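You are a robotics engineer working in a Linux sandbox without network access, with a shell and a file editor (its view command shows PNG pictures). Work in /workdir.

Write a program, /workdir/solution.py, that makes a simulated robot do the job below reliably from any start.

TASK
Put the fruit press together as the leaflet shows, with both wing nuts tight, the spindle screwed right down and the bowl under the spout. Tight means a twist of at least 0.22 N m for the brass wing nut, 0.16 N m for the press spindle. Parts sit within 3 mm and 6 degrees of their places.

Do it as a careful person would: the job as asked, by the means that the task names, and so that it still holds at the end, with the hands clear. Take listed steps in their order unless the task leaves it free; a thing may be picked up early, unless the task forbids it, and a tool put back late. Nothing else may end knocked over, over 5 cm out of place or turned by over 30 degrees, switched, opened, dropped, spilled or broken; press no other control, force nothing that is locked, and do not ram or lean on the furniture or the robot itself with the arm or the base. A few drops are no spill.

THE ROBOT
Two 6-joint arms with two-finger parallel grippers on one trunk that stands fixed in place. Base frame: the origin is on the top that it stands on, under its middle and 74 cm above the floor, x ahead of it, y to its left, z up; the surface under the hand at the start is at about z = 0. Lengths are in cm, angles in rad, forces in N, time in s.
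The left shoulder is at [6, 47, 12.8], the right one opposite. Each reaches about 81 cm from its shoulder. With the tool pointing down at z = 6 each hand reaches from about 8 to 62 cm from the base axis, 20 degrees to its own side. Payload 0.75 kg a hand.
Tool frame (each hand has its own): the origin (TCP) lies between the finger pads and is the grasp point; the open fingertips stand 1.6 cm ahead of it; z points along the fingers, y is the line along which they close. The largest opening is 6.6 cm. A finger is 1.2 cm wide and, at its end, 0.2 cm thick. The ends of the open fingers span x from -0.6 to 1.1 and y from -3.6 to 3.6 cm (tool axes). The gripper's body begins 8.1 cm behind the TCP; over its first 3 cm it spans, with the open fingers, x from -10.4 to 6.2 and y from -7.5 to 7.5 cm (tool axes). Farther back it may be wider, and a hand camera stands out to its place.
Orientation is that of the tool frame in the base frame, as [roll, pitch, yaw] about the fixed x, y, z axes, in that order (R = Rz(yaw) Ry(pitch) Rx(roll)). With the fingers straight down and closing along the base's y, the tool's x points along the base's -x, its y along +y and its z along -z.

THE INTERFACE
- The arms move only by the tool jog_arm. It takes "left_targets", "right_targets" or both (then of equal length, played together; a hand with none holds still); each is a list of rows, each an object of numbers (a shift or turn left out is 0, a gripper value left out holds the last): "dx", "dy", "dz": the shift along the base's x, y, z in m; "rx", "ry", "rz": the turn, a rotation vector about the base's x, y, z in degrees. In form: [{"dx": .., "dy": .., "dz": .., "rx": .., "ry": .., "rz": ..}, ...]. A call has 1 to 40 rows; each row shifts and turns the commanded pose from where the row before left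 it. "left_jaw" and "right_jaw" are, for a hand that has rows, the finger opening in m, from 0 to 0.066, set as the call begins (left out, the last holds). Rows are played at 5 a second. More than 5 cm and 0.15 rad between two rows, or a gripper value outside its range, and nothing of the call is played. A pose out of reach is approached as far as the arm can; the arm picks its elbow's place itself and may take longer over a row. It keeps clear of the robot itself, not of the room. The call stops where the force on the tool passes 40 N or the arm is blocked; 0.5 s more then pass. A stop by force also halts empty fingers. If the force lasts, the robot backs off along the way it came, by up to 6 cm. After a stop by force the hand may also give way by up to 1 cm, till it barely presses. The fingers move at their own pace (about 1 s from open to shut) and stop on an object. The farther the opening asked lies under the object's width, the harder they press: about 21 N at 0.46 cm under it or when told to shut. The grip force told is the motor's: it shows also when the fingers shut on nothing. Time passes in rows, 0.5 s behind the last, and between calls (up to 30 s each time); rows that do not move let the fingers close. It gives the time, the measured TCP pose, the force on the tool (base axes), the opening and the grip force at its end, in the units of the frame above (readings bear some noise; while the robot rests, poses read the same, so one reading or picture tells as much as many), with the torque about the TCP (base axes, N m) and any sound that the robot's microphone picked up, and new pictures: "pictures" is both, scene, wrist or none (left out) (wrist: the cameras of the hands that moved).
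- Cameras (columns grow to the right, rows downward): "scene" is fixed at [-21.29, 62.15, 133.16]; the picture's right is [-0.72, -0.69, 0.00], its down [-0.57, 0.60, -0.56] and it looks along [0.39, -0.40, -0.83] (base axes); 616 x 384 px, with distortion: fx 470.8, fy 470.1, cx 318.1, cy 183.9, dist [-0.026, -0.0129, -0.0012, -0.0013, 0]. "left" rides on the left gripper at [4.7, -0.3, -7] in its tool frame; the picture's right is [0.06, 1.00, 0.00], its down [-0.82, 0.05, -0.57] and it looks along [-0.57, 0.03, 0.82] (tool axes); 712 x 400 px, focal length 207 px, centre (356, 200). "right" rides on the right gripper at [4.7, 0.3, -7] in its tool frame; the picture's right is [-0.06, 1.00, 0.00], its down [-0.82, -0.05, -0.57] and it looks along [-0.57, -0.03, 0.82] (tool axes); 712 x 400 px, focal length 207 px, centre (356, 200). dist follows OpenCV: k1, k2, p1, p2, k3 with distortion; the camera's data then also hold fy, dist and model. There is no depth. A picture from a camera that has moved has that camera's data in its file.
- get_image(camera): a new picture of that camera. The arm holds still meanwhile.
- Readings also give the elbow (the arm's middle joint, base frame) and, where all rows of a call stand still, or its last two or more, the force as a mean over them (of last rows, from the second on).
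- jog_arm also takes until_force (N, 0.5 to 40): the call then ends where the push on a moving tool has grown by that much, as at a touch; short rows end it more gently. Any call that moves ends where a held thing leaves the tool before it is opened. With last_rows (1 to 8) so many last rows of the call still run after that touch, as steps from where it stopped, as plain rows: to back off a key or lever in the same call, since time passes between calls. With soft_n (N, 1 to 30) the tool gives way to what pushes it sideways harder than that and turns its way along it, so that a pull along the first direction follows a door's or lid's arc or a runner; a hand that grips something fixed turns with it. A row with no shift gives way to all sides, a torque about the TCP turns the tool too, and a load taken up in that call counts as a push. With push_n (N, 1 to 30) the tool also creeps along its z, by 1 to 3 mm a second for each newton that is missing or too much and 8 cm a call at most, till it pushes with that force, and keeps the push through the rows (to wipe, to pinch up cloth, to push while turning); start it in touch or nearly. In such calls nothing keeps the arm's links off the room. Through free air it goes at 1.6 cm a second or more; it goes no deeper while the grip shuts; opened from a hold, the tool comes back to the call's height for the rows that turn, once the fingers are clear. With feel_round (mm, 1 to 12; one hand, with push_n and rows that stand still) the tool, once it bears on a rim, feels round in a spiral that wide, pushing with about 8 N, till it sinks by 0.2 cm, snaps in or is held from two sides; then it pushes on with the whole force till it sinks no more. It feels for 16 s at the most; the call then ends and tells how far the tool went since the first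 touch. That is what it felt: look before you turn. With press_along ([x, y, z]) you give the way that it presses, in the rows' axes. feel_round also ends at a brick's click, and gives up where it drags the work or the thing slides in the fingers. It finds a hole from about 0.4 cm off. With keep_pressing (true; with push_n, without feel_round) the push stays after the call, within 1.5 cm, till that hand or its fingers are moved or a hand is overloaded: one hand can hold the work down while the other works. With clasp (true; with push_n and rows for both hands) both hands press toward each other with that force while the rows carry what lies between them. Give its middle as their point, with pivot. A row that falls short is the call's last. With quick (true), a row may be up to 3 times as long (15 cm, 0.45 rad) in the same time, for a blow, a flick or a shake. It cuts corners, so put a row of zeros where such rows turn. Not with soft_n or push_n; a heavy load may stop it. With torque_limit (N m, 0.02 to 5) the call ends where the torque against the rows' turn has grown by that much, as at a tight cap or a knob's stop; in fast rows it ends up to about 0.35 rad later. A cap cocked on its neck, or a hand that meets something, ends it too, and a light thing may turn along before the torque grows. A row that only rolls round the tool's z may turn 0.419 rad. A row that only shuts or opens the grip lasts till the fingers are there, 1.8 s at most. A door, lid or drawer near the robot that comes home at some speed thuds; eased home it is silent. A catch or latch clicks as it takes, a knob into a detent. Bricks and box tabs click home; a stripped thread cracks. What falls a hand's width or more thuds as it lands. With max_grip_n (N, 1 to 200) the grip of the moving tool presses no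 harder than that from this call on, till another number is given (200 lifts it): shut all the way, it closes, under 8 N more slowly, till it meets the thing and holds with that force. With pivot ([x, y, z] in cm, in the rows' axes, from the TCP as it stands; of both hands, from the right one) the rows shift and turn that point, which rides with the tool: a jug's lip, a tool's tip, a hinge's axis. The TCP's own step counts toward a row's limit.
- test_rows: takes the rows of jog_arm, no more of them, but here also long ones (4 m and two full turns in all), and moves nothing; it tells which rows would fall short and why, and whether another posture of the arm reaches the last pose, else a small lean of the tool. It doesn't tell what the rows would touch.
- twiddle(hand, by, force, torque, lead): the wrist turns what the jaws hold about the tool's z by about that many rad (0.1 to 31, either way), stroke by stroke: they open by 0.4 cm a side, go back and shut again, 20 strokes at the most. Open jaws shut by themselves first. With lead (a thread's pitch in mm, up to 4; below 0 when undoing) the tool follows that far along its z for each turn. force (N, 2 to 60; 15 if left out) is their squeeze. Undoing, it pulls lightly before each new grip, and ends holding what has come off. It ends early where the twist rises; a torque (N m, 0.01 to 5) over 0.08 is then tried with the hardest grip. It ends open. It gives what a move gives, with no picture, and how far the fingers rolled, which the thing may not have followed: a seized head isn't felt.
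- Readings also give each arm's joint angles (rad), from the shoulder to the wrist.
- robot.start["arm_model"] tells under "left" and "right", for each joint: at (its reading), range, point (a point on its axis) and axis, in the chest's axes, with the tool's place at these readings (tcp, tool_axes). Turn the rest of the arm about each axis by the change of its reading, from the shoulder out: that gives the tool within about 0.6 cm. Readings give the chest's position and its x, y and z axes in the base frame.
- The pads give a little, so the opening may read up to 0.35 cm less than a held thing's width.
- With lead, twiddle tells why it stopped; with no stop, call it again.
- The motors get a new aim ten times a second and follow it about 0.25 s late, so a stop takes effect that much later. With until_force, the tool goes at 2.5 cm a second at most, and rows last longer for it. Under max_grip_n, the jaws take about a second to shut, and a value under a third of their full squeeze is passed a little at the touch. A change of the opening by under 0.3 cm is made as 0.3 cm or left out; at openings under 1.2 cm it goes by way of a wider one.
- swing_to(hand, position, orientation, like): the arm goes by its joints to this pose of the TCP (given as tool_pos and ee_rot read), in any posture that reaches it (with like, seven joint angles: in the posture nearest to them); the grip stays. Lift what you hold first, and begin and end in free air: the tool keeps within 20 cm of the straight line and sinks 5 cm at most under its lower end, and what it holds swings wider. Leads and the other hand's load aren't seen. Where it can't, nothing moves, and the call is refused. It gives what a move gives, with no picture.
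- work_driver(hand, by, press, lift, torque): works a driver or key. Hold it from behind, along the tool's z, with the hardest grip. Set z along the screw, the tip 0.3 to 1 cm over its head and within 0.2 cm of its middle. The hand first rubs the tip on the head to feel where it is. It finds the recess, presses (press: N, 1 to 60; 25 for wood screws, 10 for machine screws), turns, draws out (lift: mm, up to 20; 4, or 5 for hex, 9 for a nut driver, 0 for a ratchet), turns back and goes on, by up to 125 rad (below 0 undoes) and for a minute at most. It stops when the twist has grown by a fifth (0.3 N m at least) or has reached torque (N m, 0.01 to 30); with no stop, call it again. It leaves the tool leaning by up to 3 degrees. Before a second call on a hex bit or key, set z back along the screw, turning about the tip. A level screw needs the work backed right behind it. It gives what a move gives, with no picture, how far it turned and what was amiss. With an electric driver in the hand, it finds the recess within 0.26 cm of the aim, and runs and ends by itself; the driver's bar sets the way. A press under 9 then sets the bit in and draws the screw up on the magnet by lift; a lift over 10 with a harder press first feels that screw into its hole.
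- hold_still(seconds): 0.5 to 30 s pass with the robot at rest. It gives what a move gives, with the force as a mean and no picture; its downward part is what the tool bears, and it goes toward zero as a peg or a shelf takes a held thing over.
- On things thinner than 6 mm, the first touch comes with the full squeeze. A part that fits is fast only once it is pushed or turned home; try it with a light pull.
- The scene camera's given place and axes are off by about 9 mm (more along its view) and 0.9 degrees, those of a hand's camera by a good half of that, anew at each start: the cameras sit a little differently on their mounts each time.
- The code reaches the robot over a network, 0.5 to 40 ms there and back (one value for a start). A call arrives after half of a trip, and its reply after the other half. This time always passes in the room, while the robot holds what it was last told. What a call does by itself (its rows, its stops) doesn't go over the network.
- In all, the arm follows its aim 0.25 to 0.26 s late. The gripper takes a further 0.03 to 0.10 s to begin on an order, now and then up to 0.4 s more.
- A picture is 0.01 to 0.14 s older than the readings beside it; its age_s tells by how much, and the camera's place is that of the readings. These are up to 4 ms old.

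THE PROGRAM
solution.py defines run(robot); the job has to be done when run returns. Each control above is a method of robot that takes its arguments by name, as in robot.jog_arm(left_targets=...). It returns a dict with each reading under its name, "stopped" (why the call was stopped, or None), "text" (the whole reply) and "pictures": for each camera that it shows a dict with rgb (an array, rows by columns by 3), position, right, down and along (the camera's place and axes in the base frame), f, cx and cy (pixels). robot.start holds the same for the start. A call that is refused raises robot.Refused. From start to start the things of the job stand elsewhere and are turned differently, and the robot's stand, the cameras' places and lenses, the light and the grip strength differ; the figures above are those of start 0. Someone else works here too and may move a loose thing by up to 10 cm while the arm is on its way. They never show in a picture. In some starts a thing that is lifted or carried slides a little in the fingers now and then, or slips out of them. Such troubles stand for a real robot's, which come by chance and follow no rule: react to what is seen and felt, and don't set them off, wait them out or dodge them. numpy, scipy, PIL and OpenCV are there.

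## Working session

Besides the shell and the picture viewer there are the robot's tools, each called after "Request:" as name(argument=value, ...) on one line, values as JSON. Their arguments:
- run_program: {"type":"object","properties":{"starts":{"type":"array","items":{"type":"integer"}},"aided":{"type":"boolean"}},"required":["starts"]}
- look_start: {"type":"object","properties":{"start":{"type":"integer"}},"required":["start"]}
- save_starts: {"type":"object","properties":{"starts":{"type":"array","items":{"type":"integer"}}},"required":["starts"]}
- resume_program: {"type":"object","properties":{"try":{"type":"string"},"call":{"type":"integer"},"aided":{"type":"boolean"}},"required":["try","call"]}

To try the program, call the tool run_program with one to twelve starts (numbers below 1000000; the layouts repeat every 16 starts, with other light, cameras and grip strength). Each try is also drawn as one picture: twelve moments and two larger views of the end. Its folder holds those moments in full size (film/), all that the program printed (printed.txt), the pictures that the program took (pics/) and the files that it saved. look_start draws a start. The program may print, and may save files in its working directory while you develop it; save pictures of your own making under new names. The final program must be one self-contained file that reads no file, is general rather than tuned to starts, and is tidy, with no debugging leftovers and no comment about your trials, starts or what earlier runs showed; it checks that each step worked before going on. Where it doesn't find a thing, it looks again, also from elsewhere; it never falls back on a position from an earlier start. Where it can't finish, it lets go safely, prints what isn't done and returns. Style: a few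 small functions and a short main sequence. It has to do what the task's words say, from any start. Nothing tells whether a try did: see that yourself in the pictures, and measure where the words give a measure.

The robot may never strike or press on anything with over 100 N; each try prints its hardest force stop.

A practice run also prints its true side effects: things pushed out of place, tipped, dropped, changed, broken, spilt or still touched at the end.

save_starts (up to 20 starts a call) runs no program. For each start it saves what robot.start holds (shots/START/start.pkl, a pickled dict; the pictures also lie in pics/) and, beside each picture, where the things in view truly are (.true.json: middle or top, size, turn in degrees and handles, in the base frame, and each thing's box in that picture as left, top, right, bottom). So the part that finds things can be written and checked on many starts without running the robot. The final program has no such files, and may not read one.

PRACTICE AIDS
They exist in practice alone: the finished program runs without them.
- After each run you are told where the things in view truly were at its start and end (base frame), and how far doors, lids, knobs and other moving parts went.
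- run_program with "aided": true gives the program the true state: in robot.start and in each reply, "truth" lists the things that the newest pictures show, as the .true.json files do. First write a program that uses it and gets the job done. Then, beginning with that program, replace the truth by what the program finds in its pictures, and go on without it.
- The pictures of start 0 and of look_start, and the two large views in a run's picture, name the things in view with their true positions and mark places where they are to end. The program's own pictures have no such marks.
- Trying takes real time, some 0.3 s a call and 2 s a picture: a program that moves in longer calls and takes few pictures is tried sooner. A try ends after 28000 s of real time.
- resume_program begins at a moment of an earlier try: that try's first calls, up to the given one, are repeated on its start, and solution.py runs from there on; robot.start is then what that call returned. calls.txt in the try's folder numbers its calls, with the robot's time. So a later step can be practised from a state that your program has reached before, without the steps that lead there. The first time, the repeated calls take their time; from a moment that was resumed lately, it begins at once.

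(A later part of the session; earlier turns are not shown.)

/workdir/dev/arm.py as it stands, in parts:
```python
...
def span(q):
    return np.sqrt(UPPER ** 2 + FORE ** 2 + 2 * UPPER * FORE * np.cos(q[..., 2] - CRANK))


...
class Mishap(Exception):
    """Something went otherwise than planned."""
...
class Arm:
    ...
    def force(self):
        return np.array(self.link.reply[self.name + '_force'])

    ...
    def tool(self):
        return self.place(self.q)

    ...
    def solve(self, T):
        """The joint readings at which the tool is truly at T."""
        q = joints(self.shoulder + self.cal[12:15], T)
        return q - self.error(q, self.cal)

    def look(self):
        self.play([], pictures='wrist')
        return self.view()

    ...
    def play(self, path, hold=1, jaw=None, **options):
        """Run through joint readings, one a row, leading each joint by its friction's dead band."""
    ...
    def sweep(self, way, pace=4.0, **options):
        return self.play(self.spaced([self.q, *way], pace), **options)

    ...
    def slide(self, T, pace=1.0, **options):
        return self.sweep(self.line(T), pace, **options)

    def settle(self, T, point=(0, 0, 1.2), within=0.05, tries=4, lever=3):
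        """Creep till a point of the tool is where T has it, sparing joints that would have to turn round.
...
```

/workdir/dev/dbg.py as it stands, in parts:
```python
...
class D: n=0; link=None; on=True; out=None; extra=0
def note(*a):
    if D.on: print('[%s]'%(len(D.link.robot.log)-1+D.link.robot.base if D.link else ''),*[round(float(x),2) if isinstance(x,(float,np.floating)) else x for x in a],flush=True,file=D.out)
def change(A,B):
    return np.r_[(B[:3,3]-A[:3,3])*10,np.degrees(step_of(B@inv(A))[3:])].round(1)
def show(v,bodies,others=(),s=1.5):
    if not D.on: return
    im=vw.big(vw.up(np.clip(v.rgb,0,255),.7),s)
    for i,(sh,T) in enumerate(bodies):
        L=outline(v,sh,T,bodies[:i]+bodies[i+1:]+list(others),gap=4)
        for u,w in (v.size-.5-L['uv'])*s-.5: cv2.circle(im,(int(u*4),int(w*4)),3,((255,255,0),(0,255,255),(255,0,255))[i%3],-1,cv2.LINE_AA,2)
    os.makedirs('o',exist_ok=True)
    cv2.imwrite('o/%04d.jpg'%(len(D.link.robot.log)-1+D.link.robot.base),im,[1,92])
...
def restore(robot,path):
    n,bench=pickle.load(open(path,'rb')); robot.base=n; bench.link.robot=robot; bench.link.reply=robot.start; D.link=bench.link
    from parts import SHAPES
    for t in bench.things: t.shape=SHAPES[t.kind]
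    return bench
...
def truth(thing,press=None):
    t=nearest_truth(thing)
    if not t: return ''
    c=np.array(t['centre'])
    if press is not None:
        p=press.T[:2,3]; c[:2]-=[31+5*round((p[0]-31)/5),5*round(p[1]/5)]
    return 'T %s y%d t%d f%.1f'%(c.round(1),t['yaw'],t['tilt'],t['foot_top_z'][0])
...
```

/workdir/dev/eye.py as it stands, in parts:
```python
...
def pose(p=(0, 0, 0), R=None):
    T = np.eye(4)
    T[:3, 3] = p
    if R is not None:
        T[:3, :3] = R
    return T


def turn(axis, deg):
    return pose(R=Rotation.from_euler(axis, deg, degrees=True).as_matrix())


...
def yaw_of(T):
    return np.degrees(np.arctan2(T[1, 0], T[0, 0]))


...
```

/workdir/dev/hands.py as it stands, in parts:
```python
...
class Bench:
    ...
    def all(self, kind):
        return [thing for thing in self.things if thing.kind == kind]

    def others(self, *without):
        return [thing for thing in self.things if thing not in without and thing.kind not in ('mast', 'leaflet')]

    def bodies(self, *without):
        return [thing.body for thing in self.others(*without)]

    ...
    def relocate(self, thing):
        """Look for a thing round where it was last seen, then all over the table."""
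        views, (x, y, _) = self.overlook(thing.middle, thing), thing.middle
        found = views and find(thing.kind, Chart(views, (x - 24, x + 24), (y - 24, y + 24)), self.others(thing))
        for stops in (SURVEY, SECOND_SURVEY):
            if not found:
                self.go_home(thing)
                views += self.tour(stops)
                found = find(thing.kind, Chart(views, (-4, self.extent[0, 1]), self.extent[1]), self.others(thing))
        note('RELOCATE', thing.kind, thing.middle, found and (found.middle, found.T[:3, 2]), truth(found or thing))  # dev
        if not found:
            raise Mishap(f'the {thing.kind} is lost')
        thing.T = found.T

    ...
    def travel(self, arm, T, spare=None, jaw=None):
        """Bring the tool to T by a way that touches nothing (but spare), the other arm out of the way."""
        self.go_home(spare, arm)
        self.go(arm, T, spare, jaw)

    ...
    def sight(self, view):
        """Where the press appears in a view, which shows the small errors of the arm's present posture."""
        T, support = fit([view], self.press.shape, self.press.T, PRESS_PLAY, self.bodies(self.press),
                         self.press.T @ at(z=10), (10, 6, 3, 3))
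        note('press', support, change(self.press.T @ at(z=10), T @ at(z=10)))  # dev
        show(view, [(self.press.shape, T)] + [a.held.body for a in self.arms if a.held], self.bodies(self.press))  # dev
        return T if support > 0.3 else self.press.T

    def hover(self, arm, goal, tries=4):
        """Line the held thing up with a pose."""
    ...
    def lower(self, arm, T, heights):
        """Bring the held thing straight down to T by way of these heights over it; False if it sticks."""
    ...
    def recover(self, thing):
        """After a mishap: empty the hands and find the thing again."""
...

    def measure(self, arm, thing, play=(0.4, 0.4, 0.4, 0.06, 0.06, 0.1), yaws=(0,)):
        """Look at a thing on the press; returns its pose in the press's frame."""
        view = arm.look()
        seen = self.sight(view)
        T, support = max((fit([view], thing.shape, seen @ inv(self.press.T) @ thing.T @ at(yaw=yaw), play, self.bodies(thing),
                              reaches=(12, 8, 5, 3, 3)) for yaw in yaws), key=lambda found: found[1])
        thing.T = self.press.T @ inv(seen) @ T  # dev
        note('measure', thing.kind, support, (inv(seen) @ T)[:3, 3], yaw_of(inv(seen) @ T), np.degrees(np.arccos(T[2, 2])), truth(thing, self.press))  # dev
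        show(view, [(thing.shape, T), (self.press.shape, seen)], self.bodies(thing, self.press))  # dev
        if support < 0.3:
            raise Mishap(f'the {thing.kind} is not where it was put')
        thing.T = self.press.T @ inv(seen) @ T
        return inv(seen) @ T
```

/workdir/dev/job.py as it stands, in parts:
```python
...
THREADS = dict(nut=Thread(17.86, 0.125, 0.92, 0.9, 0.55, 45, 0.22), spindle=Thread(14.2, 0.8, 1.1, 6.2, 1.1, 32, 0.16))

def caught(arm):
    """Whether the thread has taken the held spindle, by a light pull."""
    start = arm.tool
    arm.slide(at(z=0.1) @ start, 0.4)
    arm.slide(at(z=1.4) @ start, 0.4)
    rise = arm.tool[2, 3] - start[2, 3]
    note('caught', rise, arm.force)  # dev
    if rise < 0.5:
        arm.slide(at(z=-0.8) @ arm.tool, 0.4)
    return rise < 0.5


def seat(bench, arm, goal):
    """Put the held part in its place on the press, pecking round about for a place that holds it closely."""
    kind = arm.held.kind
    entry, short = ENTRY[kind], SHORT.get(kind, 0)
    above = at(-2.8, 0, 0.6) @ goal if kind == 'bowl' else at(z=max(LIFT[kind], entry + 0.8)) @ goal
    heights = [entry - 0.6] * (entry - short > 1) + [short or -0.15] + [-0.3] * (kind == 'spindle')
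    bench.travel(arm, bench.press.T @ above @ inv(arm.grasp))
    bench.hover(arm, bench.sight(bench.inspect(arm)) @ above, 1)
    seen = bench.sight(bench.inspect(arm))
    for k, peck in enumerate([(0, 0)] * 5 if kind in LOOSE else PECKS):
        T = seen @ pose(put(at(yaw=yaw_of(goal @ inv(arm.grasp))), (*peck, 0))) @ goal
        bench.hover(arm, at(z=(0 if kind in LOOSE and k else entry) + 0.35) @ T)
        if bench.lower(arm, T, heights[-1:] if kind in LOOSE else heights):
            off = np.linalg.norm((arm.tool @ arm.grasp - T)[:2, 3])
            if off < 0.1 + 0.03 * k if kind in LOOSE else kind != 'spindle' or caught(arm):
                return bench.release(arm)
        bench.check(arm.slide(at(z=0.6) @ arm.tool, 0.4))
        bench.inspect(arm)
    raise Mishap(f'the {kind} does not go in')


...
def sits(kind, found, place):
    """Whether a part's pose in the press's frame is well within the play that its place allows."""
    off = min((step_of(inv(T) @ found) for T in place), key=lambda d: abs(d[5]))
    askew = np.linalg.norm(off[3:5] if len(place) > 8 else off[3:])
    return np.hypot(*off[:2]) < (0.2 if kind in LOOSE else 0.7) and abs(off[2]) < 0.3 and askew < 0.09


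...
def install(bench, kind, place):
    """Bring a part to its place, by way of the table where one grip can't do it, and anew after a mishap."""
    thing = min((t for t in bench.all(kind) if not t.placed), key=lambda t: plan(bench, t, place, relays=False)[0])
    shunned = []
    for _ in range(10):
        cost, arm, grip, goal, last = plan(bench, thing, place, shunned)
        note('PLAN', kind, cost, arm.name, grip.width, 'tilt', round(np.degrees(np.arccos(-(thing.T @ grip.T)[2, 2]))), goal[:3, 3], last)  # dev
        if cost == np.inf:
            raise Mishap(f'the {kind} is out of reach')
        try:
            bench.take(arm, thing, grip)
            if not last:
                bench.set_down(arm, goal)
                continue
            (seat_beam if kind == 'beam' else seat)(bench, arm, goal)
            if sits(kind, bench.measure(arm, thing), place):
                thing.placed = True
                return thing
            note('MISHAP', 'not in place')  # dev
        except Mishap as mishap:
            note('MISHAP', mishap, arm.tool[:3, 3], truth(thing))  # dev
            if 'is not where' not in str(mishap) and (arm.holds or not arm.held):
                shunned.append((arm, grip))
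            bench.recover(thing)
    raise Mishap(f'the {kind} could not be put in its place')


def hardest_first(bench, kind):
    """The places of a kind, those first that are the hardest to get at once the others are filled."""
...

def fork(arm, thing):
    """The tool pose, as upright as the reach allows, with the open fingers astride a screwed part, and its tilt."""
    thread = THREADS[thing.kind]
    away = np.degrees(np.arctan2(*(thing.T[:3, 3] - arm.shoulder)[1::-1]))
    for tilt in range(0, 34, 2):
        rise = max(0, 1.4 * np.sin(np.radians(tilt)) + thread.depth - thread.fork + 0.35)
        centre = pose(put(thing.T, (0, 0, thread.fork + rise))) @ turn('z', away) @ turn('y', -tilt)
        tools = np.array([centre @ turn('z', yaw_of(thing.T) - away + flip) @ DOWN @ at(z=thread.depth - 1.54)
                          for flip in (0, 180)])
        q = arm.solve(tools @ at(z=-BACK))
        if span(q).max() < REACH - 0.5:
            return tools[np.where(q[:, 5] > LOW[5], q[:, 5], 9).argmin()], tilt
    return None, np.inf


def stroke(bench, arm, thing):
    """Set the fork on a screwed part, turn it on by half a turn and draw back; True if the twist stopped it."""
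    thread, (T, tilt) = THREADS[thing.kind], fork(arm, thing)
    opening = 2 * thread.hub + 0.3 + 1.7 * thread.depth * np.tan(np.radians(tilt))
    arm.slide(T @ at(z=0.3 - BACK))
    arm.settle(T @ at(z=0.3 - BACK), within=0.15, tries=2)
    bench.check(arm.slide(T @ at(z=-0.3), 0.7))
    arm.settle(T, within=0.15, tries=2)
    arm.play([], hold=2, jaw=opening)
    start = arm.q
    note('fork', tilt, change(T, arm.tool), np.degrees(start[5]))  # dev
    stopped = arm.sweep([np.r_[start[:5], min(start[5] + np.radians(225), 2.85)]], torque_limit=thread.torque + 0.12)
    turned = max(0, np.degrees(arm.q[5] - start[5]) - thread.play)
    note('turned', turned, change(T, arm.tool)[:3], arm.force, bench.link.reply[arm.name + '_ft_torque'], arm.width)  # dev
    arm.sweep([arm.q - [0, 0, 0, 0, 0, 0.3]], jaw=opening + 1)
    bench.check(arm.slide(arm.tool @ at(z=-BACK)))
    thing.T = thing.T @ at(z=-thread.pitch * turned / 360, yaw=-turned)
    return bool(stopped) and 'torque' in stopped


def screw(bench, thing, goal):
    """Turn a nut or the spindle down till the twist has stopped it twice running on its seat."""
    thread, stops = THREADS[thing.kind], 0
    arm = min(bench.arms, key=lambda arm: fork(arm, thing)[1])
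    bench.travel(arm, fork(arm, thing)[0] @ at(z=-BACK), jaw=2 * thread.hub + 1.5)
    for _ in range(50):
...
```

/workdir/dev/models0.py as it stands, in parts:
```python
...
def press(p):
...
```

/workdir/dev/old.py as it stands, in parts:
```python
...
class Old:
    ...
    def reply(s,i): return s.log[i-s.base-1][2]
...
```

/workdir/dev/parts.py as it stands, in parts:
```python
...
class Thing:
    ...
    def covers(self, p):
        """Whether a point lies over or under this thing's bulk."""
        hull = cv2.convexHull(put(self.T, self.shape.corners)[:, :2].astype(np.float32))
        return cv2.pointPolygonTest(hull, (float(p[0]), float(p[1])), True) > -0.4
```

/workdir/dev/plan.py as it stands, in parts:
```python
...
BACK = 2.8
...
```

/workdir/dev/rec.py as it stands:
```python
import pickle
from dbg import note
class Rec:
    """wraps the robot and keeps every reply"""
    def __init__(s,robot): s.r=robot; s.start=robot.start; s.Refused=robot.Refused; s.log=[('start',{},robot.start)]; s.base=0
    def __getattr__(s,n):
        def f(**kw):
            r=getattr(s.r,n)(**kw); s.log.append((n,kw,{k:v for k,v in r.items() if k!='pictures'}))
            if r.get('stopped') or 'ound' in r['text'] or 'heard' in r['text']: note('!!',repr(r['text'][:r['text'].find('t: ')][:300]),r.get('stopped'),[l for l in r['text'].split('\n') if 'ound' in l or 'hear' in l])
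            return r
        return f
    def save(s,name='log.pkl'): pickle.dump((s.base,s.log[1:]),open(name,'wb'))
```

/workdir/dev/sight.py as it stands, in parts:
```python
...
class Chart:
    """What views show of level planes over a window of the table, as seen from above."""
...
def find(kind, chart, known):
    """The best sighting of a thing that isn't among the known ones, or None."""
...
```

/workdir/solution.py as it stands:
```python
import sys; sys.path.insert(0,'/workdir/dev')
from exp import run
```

```bash
cd /workdir; grep -v "travel\|press" runs/028*/notes.txt | cut -c1-170
```

```text
[834] lower -0.15 [ 0.9 -0.7  0.3 -0.2 -0.1  0.1] [-2.3 -5.6 -1.9] 
[835] lower -0.15 [ 0.8 -0.7  0.3 -0.2 -0.1  0.1] [ 1.4 -1.8  1.7] 
[835] in [ 0.8 -0.7  0.3 -0.2 -0.1  0.1] [ 1.4 -1.8  1.7] [-0.05, 0.05, 0.12] 
[836] push [ 0.9 -0.7  0.2 -0.2 -0.2  0.1] [-1.4 -1.7  3. ] [-0.21, 0.15, -0.01] 
[837] relax [ 0.9 -0.8  0.3 -0.4 -0.2  0.1] [ 2.6 -1.6 -3.9] [0.02, -0.15, -0.04] 
[838]  up [-0.9  0.3  4.6 -0.4  0.2  0.2] [ 0.1 -0.9 -3.5] [0.07, 0.04, 0.05] 
[839] lower -0.15 [ 0.8 -0.8  0.9 -0.1 -0.1 -0.2] [-1.1  0.5  2.4] 
[840] lower -0.15 [ 1.2 -0.4  0.6  0.1 -0.8 -0.2] [-0.1  0.8  4.1] 
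[840] in [ 1.2 -0.4  0.6  0.1 -0.8 -0.2] [-0.1  0.8  4.1] [-0.2, 0.18, -0.06] 
[841] push [ 1.5 -0.3  0.4  0.2 -1.2 -0. ] [-1.  -0.1  5.9] [-0.3, 0.11, -0.08] 
[842] push [ 1.9 -0.1  0.3  0.2 -1.6 -0.1] [-1.1  0.   8. ] [-0.32, 0.08, -0.1] 
[843] relax [ 1.6 -0.2  0.5  0.4 -0.7 -0. ] [ 0.5 -3.4 -0.4] [-0.08, -0.09, 0.02] 
[844]  up [-0.2  1.7  3.5  0.5 -0.2  0. ] [-0.9 -1.1 -3.5] [0.04, -0.07, 0.03] 
[845] lower -0.15 [ 1.9 -0.8  1.6  0.1 -0.5  0.1] [0.4 1.9 4.6] 
[846] lower -0.15 [ 1.  -1.1  1.3  0.  -0.4 -0.1] [ 1.  -2.6  1.4] 
[846] in [ 1.  -1.1  1.3  0.  -0.4 -0.1] [ 1.  -2.6  1.4] [-0.13, -0.06, -0.01] 
[847] push [ 1.1 -0.6  1.1  0.1 -0.8 -0. ] [0.6 1.3 6.1] [-0.13, 0.13, -0.01] 
[848] push [ 1.7 -0.3  1.   0.1 -1.1  0.1] [1.3 0.2 7.5] [-0.28, 0.11, -0.02] 
[849] push [ 2.3  0.1  0.8  0.3 -1.7  0.2] [ 0.4 -0.7  9.5] [-0.27, 0.02, 0.03] 
[850] relax [ 1.2 -0.8  2.8  0.6  0.  -0.6] [ 2.6 -1.2 -2.9] [0.09, -0.11, 0.0] 
[851]  up [-2.5  0.9  4.6  0.1  0.4  0. ] [ 0.3 -1.7 -2. ] [-0.04, -0.01, -0.04] 
[852] lower -0.15 [ 1.3 -0.   2.2  0.2 -0.6 -0.1] [0.7 1.4 4.8] 
[853] lower -0.15 [ 1.2 -0.1  1.9 -0.3 -0.6  0.2] [0.8 1.1 6.3] 
[853] in [ 1.2 -0.1  1.9 -0.3 -0.6  0.2] [0.8 1.1 6.3] [-0.01, 0.11, -0.05] 
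[854] push [ 1.5 -0.   1.9 -0.3 -1.   0.3] [-0.4  0.9  9.4] [-0.06, 0.14, -0.06] 
[855] push [ 1.3 -0.3  0.4 -0.4 -1.   0.4] [-1.8 -1.   7.6] [-0.26, -0.14, -0.05] 
[856] push [ 1.5 -0.2  0.3 -0.1 -1.4  0.3] [-3.  -0.9 11.4] [-0.23, 0.08, -0.12] 
[857] push [ 1.9 -0.2  0.2 -0.  -1.8  0.2] [-3.8 -2.9 14.3] [-0.25, 0.05, -0.09] 
[858] relax [ 1.  -0.9  1.3  0.1  0.3 -0. ] [ 0.3 -2.9 -2.7] [0.08, -0.09, 0.02] 
[859]  up [ 0.7 -1.4  5.3 -0.1  0.5 -0.1] [-0.6 -3.1 -2.6] [0.03, -0.04, 0.01] 
[860] lower -0.15 [ 0.6 -0.8  0.2 -0.3 -0.4 -0.2] [-1.  -1.3  5. ] 
[861] lower -0.15 [ 0.6 -0.7  0.2 -0.3 -0.3  0.2] [0.2 2.8 4.5] 
[861] in [ 0.6 -0.7  0.2 -0.3 -0.3  0.2] [0.2 2.8 4.5] [-0.29, -0.16, -0.15] 
[862] push [ 0.9 -0.7  0.2 -0.2 -0.8  0.3] [-3.  -0.6  9.2] [-0.22, 0.11, -0.11] 
[863] push [ 1.1 -0.6  0.2 -0.  -1.1  0.2] [-4.  -1.8  9.8] [-0.28, 0.1, -0.15] 
[864] push [ 1.4 -0.6  0.1  0.1 -1.6  0.2] [-4.  -2.9 12.3] [-0.34, 0.1, -0.19] 
[865] push [ 1.6 -0.5  0.1  0.3 -2.   0.4] [-5.1 -3.1 14.1] [-0.38, 0.05, -0.23] 
[866] push [ 1.8 -0.3  0.1  0.6 -2.4  0.5] [-6.  -2.8 16.7] [-0.41, -0.01, -0.2] 
[867] push [ 2.  -0.2  0.1  0.8 -2.6  0.5] [-4.1 -4.1 17.3] [-0.36, -0.09, -0.08] 
[868] relax [ 0.5 -0.6  0.1  0.   0.1  0.5] [-1.4 -5.6 -2.3] [-0.16, -0.15, 0.06] 
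[869]  up [ 0.6 -0.7  2.8  0.   0.5  0.2] [-1.2 -3.9 -1.8] [0.03, 0.01, 0.0] 
[870]  up [ 1.  -1.   9.1 -0.1  0.4 -0. ] [-0.9 -3.1 -2.5] [0.06, -0.02, -0.01] 
```

```bash
cd /workdir/dev; cat > exp.py <<'E'
from job import *
from rec import Rec
import traceback
def run(robot):
    robot=Rec(robot); D.out=open('notes.txt','w')
    b=restore(robot,'/workdir/runs/027_start4/in.pkl')
    try:
        t=b.all('spindle')[0]; arm=[a for a in b.arms if a.held][0]; T=b.T
        def tell(tag): note(tag,change(T,arm.tool@arm.grasp),arm.force,b.link.reply[arm.name+'_ft_torque'],truth(t,b.press))
        def pull():
            for k in range(3):
                arm.slide(at(z=.7)@arm.tool,.4)
                if (arm.tool@arm.grasp-T)[2,3]>.3: return False
            arm.look(); tell('CAUGHT')
            return True
        for yaw in (8,16,24,32,40,48):
            G=T@at(yaw=yaw); b.hover(arm,at(z=.7)@G,2); b.lower(arm,G,[-.15,-.15]); arm.look(); tell('in')
            if pull(): break
    except Exception: traceback.print_exc(file=D.out); note(b.link.reply['text'][:300])
    robot.save()
E
grep -h -A3 "caught 0.[0-2]" ../runs/025_start[234]/notes.txt ../runs/02[23]*/notes.txt | grep "measure\|caught" | cut -c1-150;  grep -h "turn\|up\|down\|measure" ../runs/023*/notes.txt | head -8 | cut -c1-150
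```

```text
[819] caught 0.03 [-3.3 -4.7 -5.5]
[823] measure spindle 0.67 [ 0.01 -0.   18.39] 106.62 0.17 
[1005] caught 0.29 [ 0.5  0.2 -4.1]
[1009] measure spindle 0.63 [ 0.01  0.1  18.19] 21.41 0.86 
[935] caught 0.04 [-0.7 -2.5 -4.4]
[939] measure spindle 0.63 [ 0.04 -0.14 18.37] 133.34 0.9 T [-0.1  0.  21.9] y134 t0 f18.3
[883] turn [0. 0. 0. 0. 0. 0.] [-4.  -3.5 11.4] [-0.07, -0.2, -0.1] ('TRUE', [30.9, 5.1, 21.9], 120.0, 0, [18.3, 25.5])
[884] up [-0.5 -0.3 -0.2 -0.7  1.   0.6] [ 1.8  2.7 -2.5] [0.03, -0.16, 0.04] ('TRUE', [30.9, 5.0, 21.9], 120.0, 0, [18.3, 25.5])
[885] up [-1.1 -0.8  1.1 -1.   1.5  0.3] [-0.1  1.3 -3.9] [0.14, 0.01, 0.08] ('TRUE', [30.9, 5.0, 22.0], 120.0, 0, [18.4, 25.6])
[889] measure spindle 0.6 [ 0.   -0.03 18.23] 120.11 0.63 ('TRUE', [30.9, 5.0, 21.9], 120.0, 0, [18.3, 25.5])
[893] measure spindle 0.59 [ 0.09  0.03 18.21] 119.97 0.45 ('TRUE', [30.9, 5.0, 21.9], 120.0, 0, [18.3, 25.5])
[901] turned 116.18 [-1.4  0.5 -1. ] [ 3.1 -4.1  2.8] [0.1, 0.02, 0.1] 2.6
[905] measure spindle 0.58 [-0.12  0.09 17.99] -11.31 0.65 ('TRUE', [30.9, 5.0, 21.6], -11.0, 0, [18.0, 25.2])
[912] turned 165.19 [0.8 1.9 1.4] [ 3.1 -4.8  2.4] [0.1, 0.0, 0.09] 2.55
```

Request:
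resume_program(try="027_start4", call=833, aided=true)

```text
start 4: the program ran to its end; ended at 1719 s after 29 calls; force stops 0; side effects: press screw is still touched; picture: runs/029_start4/film.png
truly, at the start (base frame, cm): press stave middle [45.9, 31.1, 4.6], turned -83.0 degrees; press stave middle [46.4, 27.1, 4.6], turned -83.0 degrees; press stave middle [46.9, 23.2, 4.6], turned -83.0 degrees; press stave middle [47.3, 19.2, 4.6], turned -83.0 degrees; press stave middle [52.5, 31.9, 4.6], turned -83.0 degrees; press stave middle [52.9, 27.9, 4.6], turned -83.0 degrees; press stave middle [53.4, 23.9, 4.6], turned -83.0 degrees; press stave middle [53.9, 20.0, 4.6], turned -83.0 degrees; press hoop middle [51.1, 47.8, 0.9], turned -171.0 degrees; drain grid middle [30.2, 25.6, 0.8], turned -137.0 degrees; pressing plate middle [35.8, -27.1, 1.9], turned 166.0 degrees; packing block middle [16.7, -13.3, 1.2], turned 50.0 degrees; cross beam middle [50.8, -33.4, 1.1], turned -94.0 degrees; cider bowl middle [19.8, -29.4, 1.7], turned 9.0 degrees; brass wing nut middle [29.6, -39.6, 1.1], turned -76.0 degrees; brass wing nut middle [34.2, -41.4, 1.1], turned 91.0 degrees
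truly, at the end (base frame, cm): press stave middle [38.4, -6.3, 10.4], turned -111.0 degrees; press stave middle [34.8, 2.6, 10.4], turned 158.0 degrees; press stave middle [38.4, 6.2, 10.4], turned -67.0 degrees; press stave middle [47.3, -2.6, 10.4], turned 157.0 degrees; press stave middle [43.6, -6.3, 10.4], turned -68.0 degrees; press stave middle [34.8, -2.6, 10.4], turned -157.0 degrees; press stave middle [47.2, 2.6, 10.4], turned -158.0 degrees; press stave middle [43.6, 6.3, 10.4], turned -112.0 degrees; press hoop middle [40.8, 0.0, 13.9], turned -23.0 degrees; drain grid middle [41.0, 0.0, 7.2], turned 90.0 degrees; pressing plate middle [40.9, 0.0, 9.9], turned 164.0 degrees; packing block middle [41.0, 0.0, 13.0], turned 0.0 degrees; cross beam middle [40.9, 0.0, 17.6], turned -90.0 degrees; cider bowl middle [19.8, -29.4, 1.7], turned 9.0 degrees; brass wing nut middle [41.0, -11.8, 19.0], turned -16.0 degrees; brass wing nut middle [41.0, 11.8, 18.9], turned -156.0 degrees
```

```bash
cd /workdir; grep -v "travel\|press\|lower\|hover" runs/029*/notes.txt | cut -c1-170
```

```text
[838] in [-0.6  0.2  3.8  1.  -0.2  8.2] [ 0.3  0.1 -0.2] [-0.03, 0.08, -0.03] 
[844] in [ 0.3 -0.   0.6  0.1 -0.3 16.1] [-2.1  0.3  1.2] [-0.14, 0.02, -0.05] 
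[851] in [-0.4 -0.1  2.3 -0.1 -0.2 24.2] [-2.6 -5.1  1.8] [-0.03, 0.09, -0.03] 
[856] in [-0.2  0.4  4.9  0.6 -0.7 32. ] [-0.6  0.2  0.2] [-0.04, 0.03, 0.0] 
[861] in [ 0.2 -0.3  3.5  0.6 -0.4 40. ] [-1.9 -3.  -2.1] [0.0, 0.02, 0.01] 
Traceback (most recent call last):
  File "/workdir/dev/exp.py", line 17, in run
    raise Mishap('out of reach')
arm.Mishap: out of reach
[862] t: 1719.0
left_tool_pos: [23.97, 47.63, 30.16]
left_ee_rot: [-3.075, 0.061, 3.11]
left_force: [-0.5, -0.4, -0.7]
left_ft_torque: [0.02, -0.01, -0.01]
left_gripper_width: 3.11
left_finger_force: 0.1
left_joint angles: [-0.117, -0.588, 0.0, 1.855, 0.077, 1.826, -0.131]
left_elbow: [-5.6, 45.59, 41.08]
```

```bash
cd /workdir/dev; python3 - <<'E'
s=open('exp.py').read()
a=s.index("        for yaw in (8"); b=s.index("    except Exception")
s=s[:a]+'''        for yaw in (-4,-10,-18,-26,-34,-42):
            b.hover(arm,at(z=.7)@T,2); b.lower(arm,T,[-.15,-.15,-.4]); tell('in')
            arm.slide(at(z=-.1)@arm.tool@arm.grasp@at(yaw=yaw)@inv(arm.grasp),.6); arm.look(); tell('turn %d'%yaw)
            if pull(): break
'''+s[b:]
open('exp.py','w').write(s)
E
```

```text
(no output)
```

Request:
resume_program(try="027_start4", call=833, aided=true)

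```text
start 4: the program ran to its end; ended at 1694 s after 10 calls; force stops 0; side effects: press screw is still touched; picture: runs/030_start4/film.png
truly, at the start (base frame, cm): press stave middle [45.9, 31.1, 4.6], turned -83.0 degrees; press stave middle [46.4, 27.1, 4.6], turned -83.0 degrees; press stave middle [46.9, 23.2, 4.6], turned -83.0 degrees; press stave middle [47.3, 19.2, 4.6], turned -83.0 degrees; press stave middle [52.5, 31.9, 4.6], turned -83.0 degrees; press stave middle [52.9, 27.9, 4.6], turned -83.0 degrees; press stave middle [53.4, 23.9, 4.6], turned -83.0 degrees; press stave middle [53.9, 20.0, 4.6], turned -83.0 degrees; press hoop middle [51.1, 47.8, 0.9], turned -171.0 degrees; drain grid middle [30.2, 25.6, 0.8], turned -137.0 degrees; pressing plate middle [35.8, -27.1, 1.9], turned 166.0 degrees; packing block middle [16.7, -13.3, 1.2], turned 50.0 degrees; cross beam middle [50.8, -33.4, 1.1], turned -94.0 degrees; cider bowl middle [19.8, -29.4, 1.7], turned 9.0 degrees; brass wing nut middle [29.6, -39.6, 1.1], turned -76.0 degrees; brass wing nut middle [34.2, -41.4, 1.1], turned 91.0 degrees
truly, at the end (base frame, cm): press stave middle [38.4, -6.3, 10.4], turned -111.0 degrees; press stave middle [34.8, 2.6, 10.4], turned 158.0 degrees; press stave middle [38.4, 6.2, 10.4], turned -67.0 degrees; press stave middle [47.3, -2.6, 10.4], turned 157.0 degrees; press stave middle [43.6, -6.3, 10.4], turned -68.0 degrees; press stave middle [34.8, -2.6, 10.4], turned -157.0 degrees; press stave middle [47.2, 2.6, 10.4], turned -158.0 degrees; press stave middle [43.6, 6.3, 10.4], turned -112.0 degrees; press hoop middle [40.8, 0.0, 13.9], turned -23.0 degrees; drain grid middle [41.0, 0.0, 7.2], turned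 90.0 degrees; pressing plate middle [40.9, 0.0, 9.9], turned 164.0 degrees; packing block middle [41.0, 0.0, 13.0], turned 0.0 degrees; cross beam middle [40.9, 0.0, 17.6], turned -90.0 degrees; cider bowl middle [19.8, -29.4, 1.7], turned 9.0 degrees; brass wing nut middle [41.0, -11.8, 19.0], turned -16.0 degrees; brass wing nut middle [41.0, 11.8, 18.9], turned -156.0 degrees
```

```bash
cd /workdir; grep -v "travel\|press\|lower\|hover" runs/030*/notes.txt | cut -c1-170
```

```text
[837] in [ 0.7 -0.4  0.1 -0.1 -0.3 -0. ] [-3.2 -2.6  6.8] [-0.16, -0.05, -0.15] 
[839] turn -4 [ 0.5 -0.6  0.4  0.1  0.1 -4.2] [-3.5 -6.5  4. ] [-0.31, 0.03, -0.01] 
[843] CAUGHT [-0.8 -1.1  0.5 -1.   2.1 -3.9] [  3.3  -3.7 -13.6] [0.14, -0.11, 0.1] 
```

```bash
cd /workdir/dev
python3 - <<'E'
def sub(f,a,b):
    s=open(f).read(); assert s.count(a)==1,(f,a,s.count(a)); open(f,'w').write(s.replace(a,b))
def between(f,a,b,new):
    s=open(f).read(); i=s.index(a); j=s.index(b,i) if b else len(s); open(f,'w').write(s[:i]+new+s[j:])
between('job.py','def caught(arm):','def seat(bench','''def caught(arm):
    """Start the held spindle in its thread with a small turn; a light pull tells whether it has taken."""
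    arm.slide(at(z=-0.4) @ arm.tool, 0.3)
    arm.slide(at(z=-0.1) @ arm.tool @ arm.grasp @ at(yaw=-6) @ inv(arm.grasp), 0.5)
    start = arm.tool[2, 3]
    for pulls in range(1, 6):
        arm.slide(at(z=0.6) @ arm.tool, 0.4)
        note('caught', arm.tool[2, 3] - start, arm.force)  # dev
        if arm.tool[2, 3] - start > 0.35:
            return False
        if arm.force[2] < -10:
            break
    arm.slide(at(z=0.9 - 0.6 * pulls) @ arm.tool, 0.4)
    return True


''')
sub('job.py',"heights = [entry - 0.6] * (entry - short > 1) + [short or -0.15] + [-0.3] * (kind == 'spindle')","heights = [entry - 0.6] * (entry - short > 1) + [short or -0.15] * (1 + (kind == 'spindle'))")
sub('job.py',"""            if sits(kind, bench.measure(arm, thing), place):
                thing.placed = True
                return thing
            note('MISHAP', 'not in place')  # dev
        except""","""            found = bench.measure(arm, thing, [inv(bench.press.T) @ thing.T, goal])
            if not sits(kind, found, place):
                note('MISHAP', 'not in place')  # dev
                bench.relocate(thing)
        except""")
sub('job.py',"""            bench.recover(thing)
""","""            bench.recover(thing)
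        thing.placed = sits(kind, inv(bench.press.T) @ thing.T, place)
        if thing.placed:
            return thing
""")
between('job.py','def fork(arm, thing):',None,'''def fork(arm, thing):
    """The tool pose, as upright as the reach allows, with the open fingers astride a screwed part, and its tilt."""
    thread = THREADS[thing.kind]
    away = np.degrees(np.arctan2(*(thing.T[:3, 3] - arm.shoulder)[1::-1]))
    for tilt in range(0, 36, 2):
        rise = max(0, 1.4 * np.sin(np.radians(tilt)) + thread.depth - thread.fork + 0.35)
        centre = pose(put(thing.T, (0, 0, thread.fork + rise))) @ turn('z', away) @ turn('y', -tilt)
        tools = np.array([centre @ turn('z', yaw_of(thing.T) - away + flip) @ DOWN @ at(z=thread.depth - 1.54)
                          for flip in (0, 180)])
        q, back = arm.solve(tools), arm.solve(tools @ at(z=-BACK))
        if span(q).max() < REACH - 1 and span(back).max() < REACH - 0.3 and back[:, 4].max() < HIGH[4] - 0.04:
            return tools[np.where(q[:, 5] > LOW[5], q[:, 5], 9).argmin()], tilt
    return None, np.inf


def stroke(bench, arm, thing):
    """Set the fork on a screwed part, turn it on by half a turn and draw back; True if the twist stopped it."""
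    thread, (T, tilt) = THREADS[thing.kind], fork(arm, thing)
    opening = 2 * thread.hub + 0.3 + 1.7 * thread.depth * np.tan(np.radians(tilt))
    arm.slide(T @ at(z=0.3 - BACK))
    arm.settle(T @ at(z=0.3 - BACK), within=0.15, tries=2)
    arm.slide(T @ at(z=-1.2), 0.7)
    stopped = None
    if put(inv(T), arm.tool[:3, 3])[2] > -1.8:
        arm.slide(T @ at(z=-0.2), 0.5)
    if put(inv(T), arm.tool[:3, 3])[2] > -0.75:
        arm.settle(T, within=0.15, tries=2)
        arm.play([], hold=2, jaw=opening)
        start = arm.q
        note('fork', tilt, change(T, arm.tool), np.degrees(start[5]))  # dev
        stopped = arm.sweep([np.r_[start[:5], min(start[5] + np.radians(225), 2.85)]], torque_limit=thread.torque + 0.12)
        turned = max(0, np.degrees(arm.q[5] - start[5]) - thread.play)
        note('turned', turned, change(T, arm.tool)[:3], arm.force, bench.link.reply[arm.name + '_ft_torque'], arm.width)  # dev
        arm.sweep([arm.q - [0, 0, 0, 0, 0, 0.3]], jaw=opening + 1)
        thing.T = thing.T @ at(z=-thread.pitch * turned / 360, yaw=-turned)
    else: note('MISHAP', 'fork blocked', change(T, arm.tool), arm.force)  # dev
    arm.slide(arm.tool @ at(z=-BACK - put(inv(T), arm.tool[:3, 3])[2]))
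    return bool(stopped) and 'torque' in stopped


def screw(bench, thing, goal):
    """Turn a nut or the spindle down till the twist has stopped it twice running on its seat."""
    thread, stops = THREADS[thing.kind], 0
    arm = min(bench.arms, key=lambda arm: fork(arm, thing)[1])
    bench.travel(arm, fork(arm, thing)[0] @ at(z=-BACK), jaw=2 * thread.hub + 1.5)
    for _ in range(50):
        guesses = [inv(bench.press.T) @ thing.T @ at(yaw=yaw) for yaw in range(0, 180, 20)]
        found = bench.measure(arm, thing, guesses, (0.1, 0.1, 0.4, 0.01, 0.01, 0.3))
        thing.T = bench.press.T @ at(*goal[:2, 3], found[2, 3], yaw_of(found))
        if stops >= 2 and found[2, 3] < thread.seat + 0.25:
            return
        stops = stops + 1 if stroke(bench, arm, thing) else 0
        arm.sweep([arm.solve(fork(arm, thing)[0] @ at(z=-BACK))])
    raise Mishap(f'the {thing.kind} does not get tight')
''')
between('hands.py','    def measure(self',None,'''    def measure(self, arm, thing, guesses, play=(0.4, 0.4, 0.4, 0.06, 0.06, 0.1)):
        """Look at a thing on the press; its pose and the guesses at it are in the press's frame."""
        view = arm.look()
        seen = self.sight(view)
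        T, support = max((fit([view], thing.shape, seen @ guess, play, self.bodies(thing), reaches=(12, 8, 5, 3, 3))
                          for guess in guesses), key=lambda found: found[1])
        note('measure', thing.kind, support, (inv(seen) @ T)[:3, 3], yaw_of(inv(seen) @ T), np.degrees(np.arccos(T[2, 2])), truth(thing, self.press))  # dev
        show(view, [(thing.shape, T), (self.press.shape, seen)], self.bodies(thing, self.press))  # dev
        if support < 0.3:
            raise Mishap(f'the {thing.kind} is not where it was put')
        thing.T = self.press.T @ inv(seen) @ T
        return inv(seen) @ T
''')
sub('hands.py',"""        found = views and find(thing.kind, Chart(views, (x - 24, x + 24), (y - 24, y + 24)), self.others(thing))
""","""        if self.press.covers(thing.middle):
            for view in views:
                view.T = self.press.T @ inv(self.sight(view)) @ view.T
            T, support = fit(views, thing.shape, thing.T, (0.6, 0.6, 0.6, 0.1, 0.1, 0.1), self.bodies(thing))
            note('RELOCATE on press', thing.kind, support, change(thing.T, T), truth(thing))  # dev
            if support > 0.42:
                thing.T = T
                return
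        found = views and find(thing.kind, Chart(views, (x - 24, x + 24), (y - 24, y + 24)), self.others(thing))
""")
E
sed -i 's/from exp import/from exp_full import/' ../solution.py; python3 -c "import exp_full"
```

```text
(no output)
```

Request:
run_program(starts=[6,7,8,9,10], aided=true)

```text
start 6: the program ran to its end; ended at 2453 s after 1235 calls; force stops 1, the hardest at 40 N; side effects: none; picture: runs/031_start6/film.png
truly, at the start (base frame, cm): press stave middle [42.3, 43.7, 4.6], turned -95.0 degrees; press stave middle [41.9, 39.7, 4.6], turned -95.0 degrees; press stave middle [41.5, 35.7, 4.6], turned -95.0 degrees; press stave middle [41.2, 31.7, 4.6], turned -95.0 degrees; press stave middle [48.8, 43.1, 4.6], turned -95.0 degrees; press stave middle [48.5, 39.1, 4.6], turned -95.0 degrees; press stave middle [48.1, 35.1, 4.6], turned -95.0 degrees; press stave middle [47.8, 31.2, 4.6], turned -95.0 degrees; press hoop middle [32.9, 60.2, 0.9], turned -87.0 degrees; drain grid middle [23.8, 42.9, 0.8], turned -28.0 degrees; pressing plate middle [40.9, -13.0, 1.9], turned -176.0 degrees; packing block middle [25.3, -23.6, 1.2], turned 125.0 degrees; cross beam middle [51.0, -22.0, 1.1], turned -90.0 degrees; cider bowl middle [22.8, -6.1, 1.7], turned 46.0 degrees; brass wing nut middle [28.3, -16.0, 1.1], turned 19.0 degrees; brass wing nut middle [25.3, -34.4, 1.1], turned 40.0 degrees
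truly, at the end (base frame, cm): press stave middle [43.6, 16.3, 10.4], turned -113.0 degrees; press stave middle [34.7, 12.5, 10.4], turned 158.0 degrees; press stave middle [38.4, 16.2, 10.4], turned -67.0 degrees; press stave middle [47.3, 7.4, 10.4], turned 158.0 degrees; press stave middle [43.6, 3.7, 10.4], turned 112.0 degrees; press stave middle [38.4, 3.7, 10.4], turned -112.0 degrees; press stave middle [34.7, 7.4, 10.4], turned -158.0 degrees; press hoop middle [41.0, 10.1, 13.9], turned -67.0 degrees; drain grid middle [41.1, 10.0, 7.2], turned -89.0 degrees; pressing plate middle [41.0, 9.9, 9.9], turned 179.0 degrees; packing block middle [41.1, 9.9, 13.0], turned 180.0 degrees; cross beam middle [41.0, 10.1, 17.6], turned -90.0 degrees; cider bowl middle [28.3, 9.9, 3.1], turned 163.0 degrees; brass wing nut middle [41.0, -1.8, 19.0], turned 30.0 degrees; press spindle middle [41.0, 10.1, 17.9], turned 107.0 degrees; stave holder middle [45.0, 37.5, 1.1], turned -95.0 degrees
done

start 7: the program ran to its end; ended at 2261 s after 1117 calls; force stops 0; side effects: none; picture: runs/031_start7/film.png
truly, at the start (base frame, cm): press stave middle [40.6, 46.7, 4.6], turned -96.0 degrees; press stave middle [40.2, 42.7, 4.6], turned -96.0 degrees; press stave middle [39.8, 38.8, 4.6], turned -96.0 degrees; press stave middle [39.3, 34.8, 4.6], turned -96.0 degrees; press stave middle [47.2, 46.0, 4.6], turned -96.0 degrees; press stave middle [46.8, 42.0, 4.6], turned -96.0 degrees; press stave middle [46.3, 38.1, 4.6], turned -96.0 degrees; press stave middle [45.9, 34.1, 4.6], turned -96.0 degrees; press hoop middle [14.2, 26.0, 0.9], turned 179.0 degrees; drain grid middle [21.5, 54.9, 0.8], turned -42.0 degrees; pressing plate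 middle [42.3, -16.1, 1.9], turned -95.0 degrees; packing block middle [24.6, -50.1, 1.2], turned -135.0 degrees; cross beam middle [51.8, -23.1, 1.1], turned -90.0 degrees; cider bowl middle [30.0, -16.8, 1.7], turned -110.0 degrees; brass wing nut middle [42.0, -26.7, 1.1], turned 76.0 degrees; brass wing nut middle [27.9, -37.8, 1.1], turned 128.0 degrees
truly, at the end (base frame, cm): press stave middle [47.3, 7.5, 10.4], turned 157.0 degrees; press stave middle [43.6, 3.8, 10.4], turned -68.0 degrees; press stave middle [34.7, 7.5, 10.4], turned -157.0 degrees; press stave middle [38.4, 16.3, 10.4], turned -67.0 degrees; press stave middle [47.3, 12.6, 10.4], turned -158.0 degrees; press stave middle [38.4, 3.8, 10.4], turned -113.0 degrees; press stave middle [34.7, 12.6, 10.4], turned 158.0 degrees; press stave middle [43.6, 16.3, 10.4], turned -112.0 degrees; press hoop middle [40.8, 10.1, 13.9], turned -158.0 degrees; pressing plate middle [41.0, 10.0, 9.9], turned -94.0 degrees; packing block middle [41.1, 10.0, 13.0], turned -180.0 degrees; cross beam middle [41.0, 10.0, 17.6], turned -90.0 degrees; cider bowl middle [28.4, 10.0, 3.1], turned -118.0 degrees; brass wing nut middle [41.0, 21.8, 18.9], turned 24.0 degrees; brass wing nut middle [41.0, -1.8, 19.0], turned -152.0 degrees; press spindle middle [41.0, 10.0, 17.9], turned -124.0 degrees
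done

start 8: the program ran to its end; ended at 2802 s after 1385 calls; force stops 0; side effects: none; picture: runs/031_start8/film.png
truly, at the start (base frame, cm): press stave middle [37.8, 20.8, 4.6], turned -87.0 degrees; press stave middle [38.0, 16.9, 4.6], turned -87.0 degrees; press stave middle [38.2, 12.9, 4.6], turned -87.0 degrees; press stave middle [38.4, 8.9, 4.6], turned -87.0 degrees; press stave middle [44.4, 21.2, 4.6], turned -87.0 degrees; press stave middle [44.6, 17.2, 4.6], turned -87.0 degrees; press stave middle [44.8, 13.2, 4.6], turned -87.0 degrees; press stave middle [45.0, 9.2, 4.6], turned -87.0 degrees; press hoop middle [55.1, 36.4, 0.9], turned -22.0 degrees; drain grid middle [19.3, 26.4, 0.8], turned -139.0 degrees; pressing plate middle [16.7, -27.7, 1.9], turned 45.0 degrees; packing block middle [32.2, -69.8, 1.2], turned 92.0 degrees; cross beam middle [50.7, -39.5, 1.1], turned -85.0 degrees; cider bowl middle [28.6, -44.0, 1.7], turned 179.0 degrees; brass wing nut middle [34.7, -53.7, 1.1], turned -133.0 degrees; brass wing nut middle [51.9, -67.4, 1.1], turned 87.0 degrees
truly, at the end (base frame, cm): press stave middle [47.3, -12.6, 10.4], turned 158.0 degrees; press stave middle [34.7, -7.4, 10.4], turned 157.0 degrees; press stave middle [38.5, -3.7, 10.4], turned 113.0 degrees; press stave middle [47.2, -7.5, 10.4], turned 22.0 degrees; press stave middle [34.6, -12.6, 10.4], turned -158.0 degrees; press stave middle [38.3, -16.3, 10.4], turned 67.0 degrees; press stave middle [43.5, -16.2, 10.4], turned 112.0 degrees; press stave middle [43.6, -3.7, 10.4], turned -112.0 degrees; press hoop middle [41.0, -9.9, 13.9], turned -23.0 degrees; pressing plate middle [41.0, -9.9, 9.9], turned 46.0 degrees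; packing block middle [41.0, -9.9, 13.0], turned 90.0 degrees; cross beam middle [41.0, -9.9, 17.6], turned -90.0 degrees; cider bowl middle [28.2, -9.8, 3.1], turned -180.0 degrees; brass wing nut middle [41.0, 1.8, 19.0], turned -130.0 degrees; brass wing nut middle [41.0, -21.8, 19.0], turned 10.0 degrees; press spindle middle [41.0, -9.9, 17.9], turned 61.0 degrees
done

start 9: the program ran to its end; ended at 2059 s after 1008 calls; force stops 0; side effects: none; picture: runs/031_start9/film.png
truly, at the start (base frame, cm): press stave middle [37.8, 31.2, 4.6], turned -88.0 degrees; press stave middle [37.9, 27.2, 4.6], turned -88.0 degrees; press stave middle [38.0, 23.2, 4.6], turned -88.0 degrees; press stave middle [38.1, 19.2, 4.6], turned -88.0 degrees; press stave middle [44.4, 31.4, 4.6], turned -88.0 degrees; press stave middle [44.5, 27.4, 4.6], turned -88.0 degrees; press stave middle [44.6, 23.4, 4.6], turned -88.0 degrees; press stave middle [44.7, 19.4, 4.6], turned -88.0 degrees; press hoop middle [56.1, 48.7, 0.9], turned 38.0 degrees; drain grid middle [18.7, 35.1, 0.8], turned -127.0 degrees; pressing plate middle [39.5, -24.7, 1.9], turned -68.0 degrees; packing block middle [19.6, -33.2, 1.2], turned -90.0 degrees; cross beam middle [51.7, -31.7, 1.1], turned -94.0 degrees; cider bowl middle [22.2, -19.9, 1.7], turned -90.0 degrees; brass wing nut middle [43.4, -36.4, 1.1], turned 100.0 degrees; brass wing nut middle [35.3, -56.0, 1.1], turned -49.0 degrees
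truly, at the end (base frame, cm): press stave middle [43.5, 6.2, 10.4], turned -112.0 degrees; press stave middle [34.8, 2.5, 10.4], turned 158.0 degrees; press stave middle [38.4, 6.3, 10.4], turned -67.0 degrees; press stave middle [34.8, -2.6, 10.4], turned -158.0 degrees; press stave middle [43.7, -6.3, 10.4], turned -68.0 degrees; press stave middle [47.3, 2.6, 10.4], turned -157.0 degrees; press stave middle [38.4, -6.3, 10.4], turned -111.0 degrees; press stave middle [47.3, -2.6, 10.4], turned -23.0 degrees; press hoop middle [41.1, -0.1, 13.9], turned 23.0 degrees; drain grid middle [41.1, 0.1, 7.2], turned 90.0 degrees; pressing plate middle [41.0, 0.1, 9.9], turned -68.0 degrees; packing block middle [41.1, 0.0, 13.0], turned 180.0 degrees; cross beam middle [41.0, 0.1, 17.6], turned -90.0 degrees; cider bowl middle [28.3, 0.0, 3.1], turned -96.0 degrees; brass wing nut middle [41.0, -11.8, 19.0], turned 161.0 degrees; brass wing nut middle [41.0, 11.8, 18.9], turned 35.0 degrees
done

start 10: the program ran to its end; ended at 1112 s after 583 calls; force stops 0; side effects: none; picture: runs/031_start10/film.png
truly, at the start (base frame, cm): press stave middle [33.7, 25.9, 4.6], turned -57.0 degrees; press stave middle [35.8, 22.6, 4.6], turned -57.0 degrees; press stave middle [38.0, 19.2, 4.6], turned -57.0 degrees; press stave middle [40.1, 15.8, 4.6], turned -57.0 degrees; press stave middle [39.2, 29.5, 4.6], turned -57.0 degrees; press stave middle [41.4, 26.1, 4.6], turned -57.0 degrees; press stave middle [43.5, 22.8, 4.6], turned -57.0 degrees; press stave middle [45.7, 19.4, 4.6], turned -57.0 degrees; press hoop middle [7.5, 20.1, 0.9], turned -9.0 degrees; drain grid middle [31.6, 50.0, 0.8], turned 37.0 degrees; pressing plate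 middle [29.1, -29.5, 1.9], turned -107.0 degrees; packing block middle [28.2, -62.2, 1.2], turned -178.0 degrees; cross beam middle [46.8, -35.7, 1.1], turned -92.0 degrees; cider bowl middle [8.0, -29.0, 1.7], turned 0.0 degrees; brass wing nut middle [19.4, -33.7, 1.1], turned 90.0 degrees; press spindle middle [29.9, -52.4, 3.6], turned -55.0 degrees
truly, at the end (base frame, cm): press stave middle [38.6, -11.3, 10.4], turned -67.0 degrees; press stave middle [29.8, -2.5, 10.4], turned 157.0 degrees; press stave middle [42.2, -7.6, 10.4], turned -22.0 degrees; press stave middle [33.4, -11.3, 10.4], turned 67.0 degrees; press stave middle [29.7, -7.6, 10.4], turned -157.0 degrees; press stave middle [33.4, 1.2, 10.4], turned -67.0 degrees; press stave middle [42.3, -2.4, 10.4], turned -157.0 degrees; press stave middle [38.6, 1.3, 10.4], turned -112.0 degrees; press hoop middle [35.9, -4.9, 13.9], turned -22.0 degrees; drain grid middle [36.0, -4.9, 7.2], turned -90.0 degrees; pressing plate middle [36.1, -5.0, 9.9], turned -111.0 degrees; packing block middle [36.0, -5.0, 13.0], turned -180.0 degrees; cross beam middle [36.1, -4.9, 17.6], turned -90.0 degrees; cider bowl middle [8.0, -29.0, 1.7], turned 0.0 degrees; brass wing nut middle [20.1, -32.5, 0.9], turned 116.0 degrees; brass wing nut middle [15.7, -61.1, 1.1], turned -124.0 degrees
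FAIL 584 nut Mishap('the nut is lost')
```

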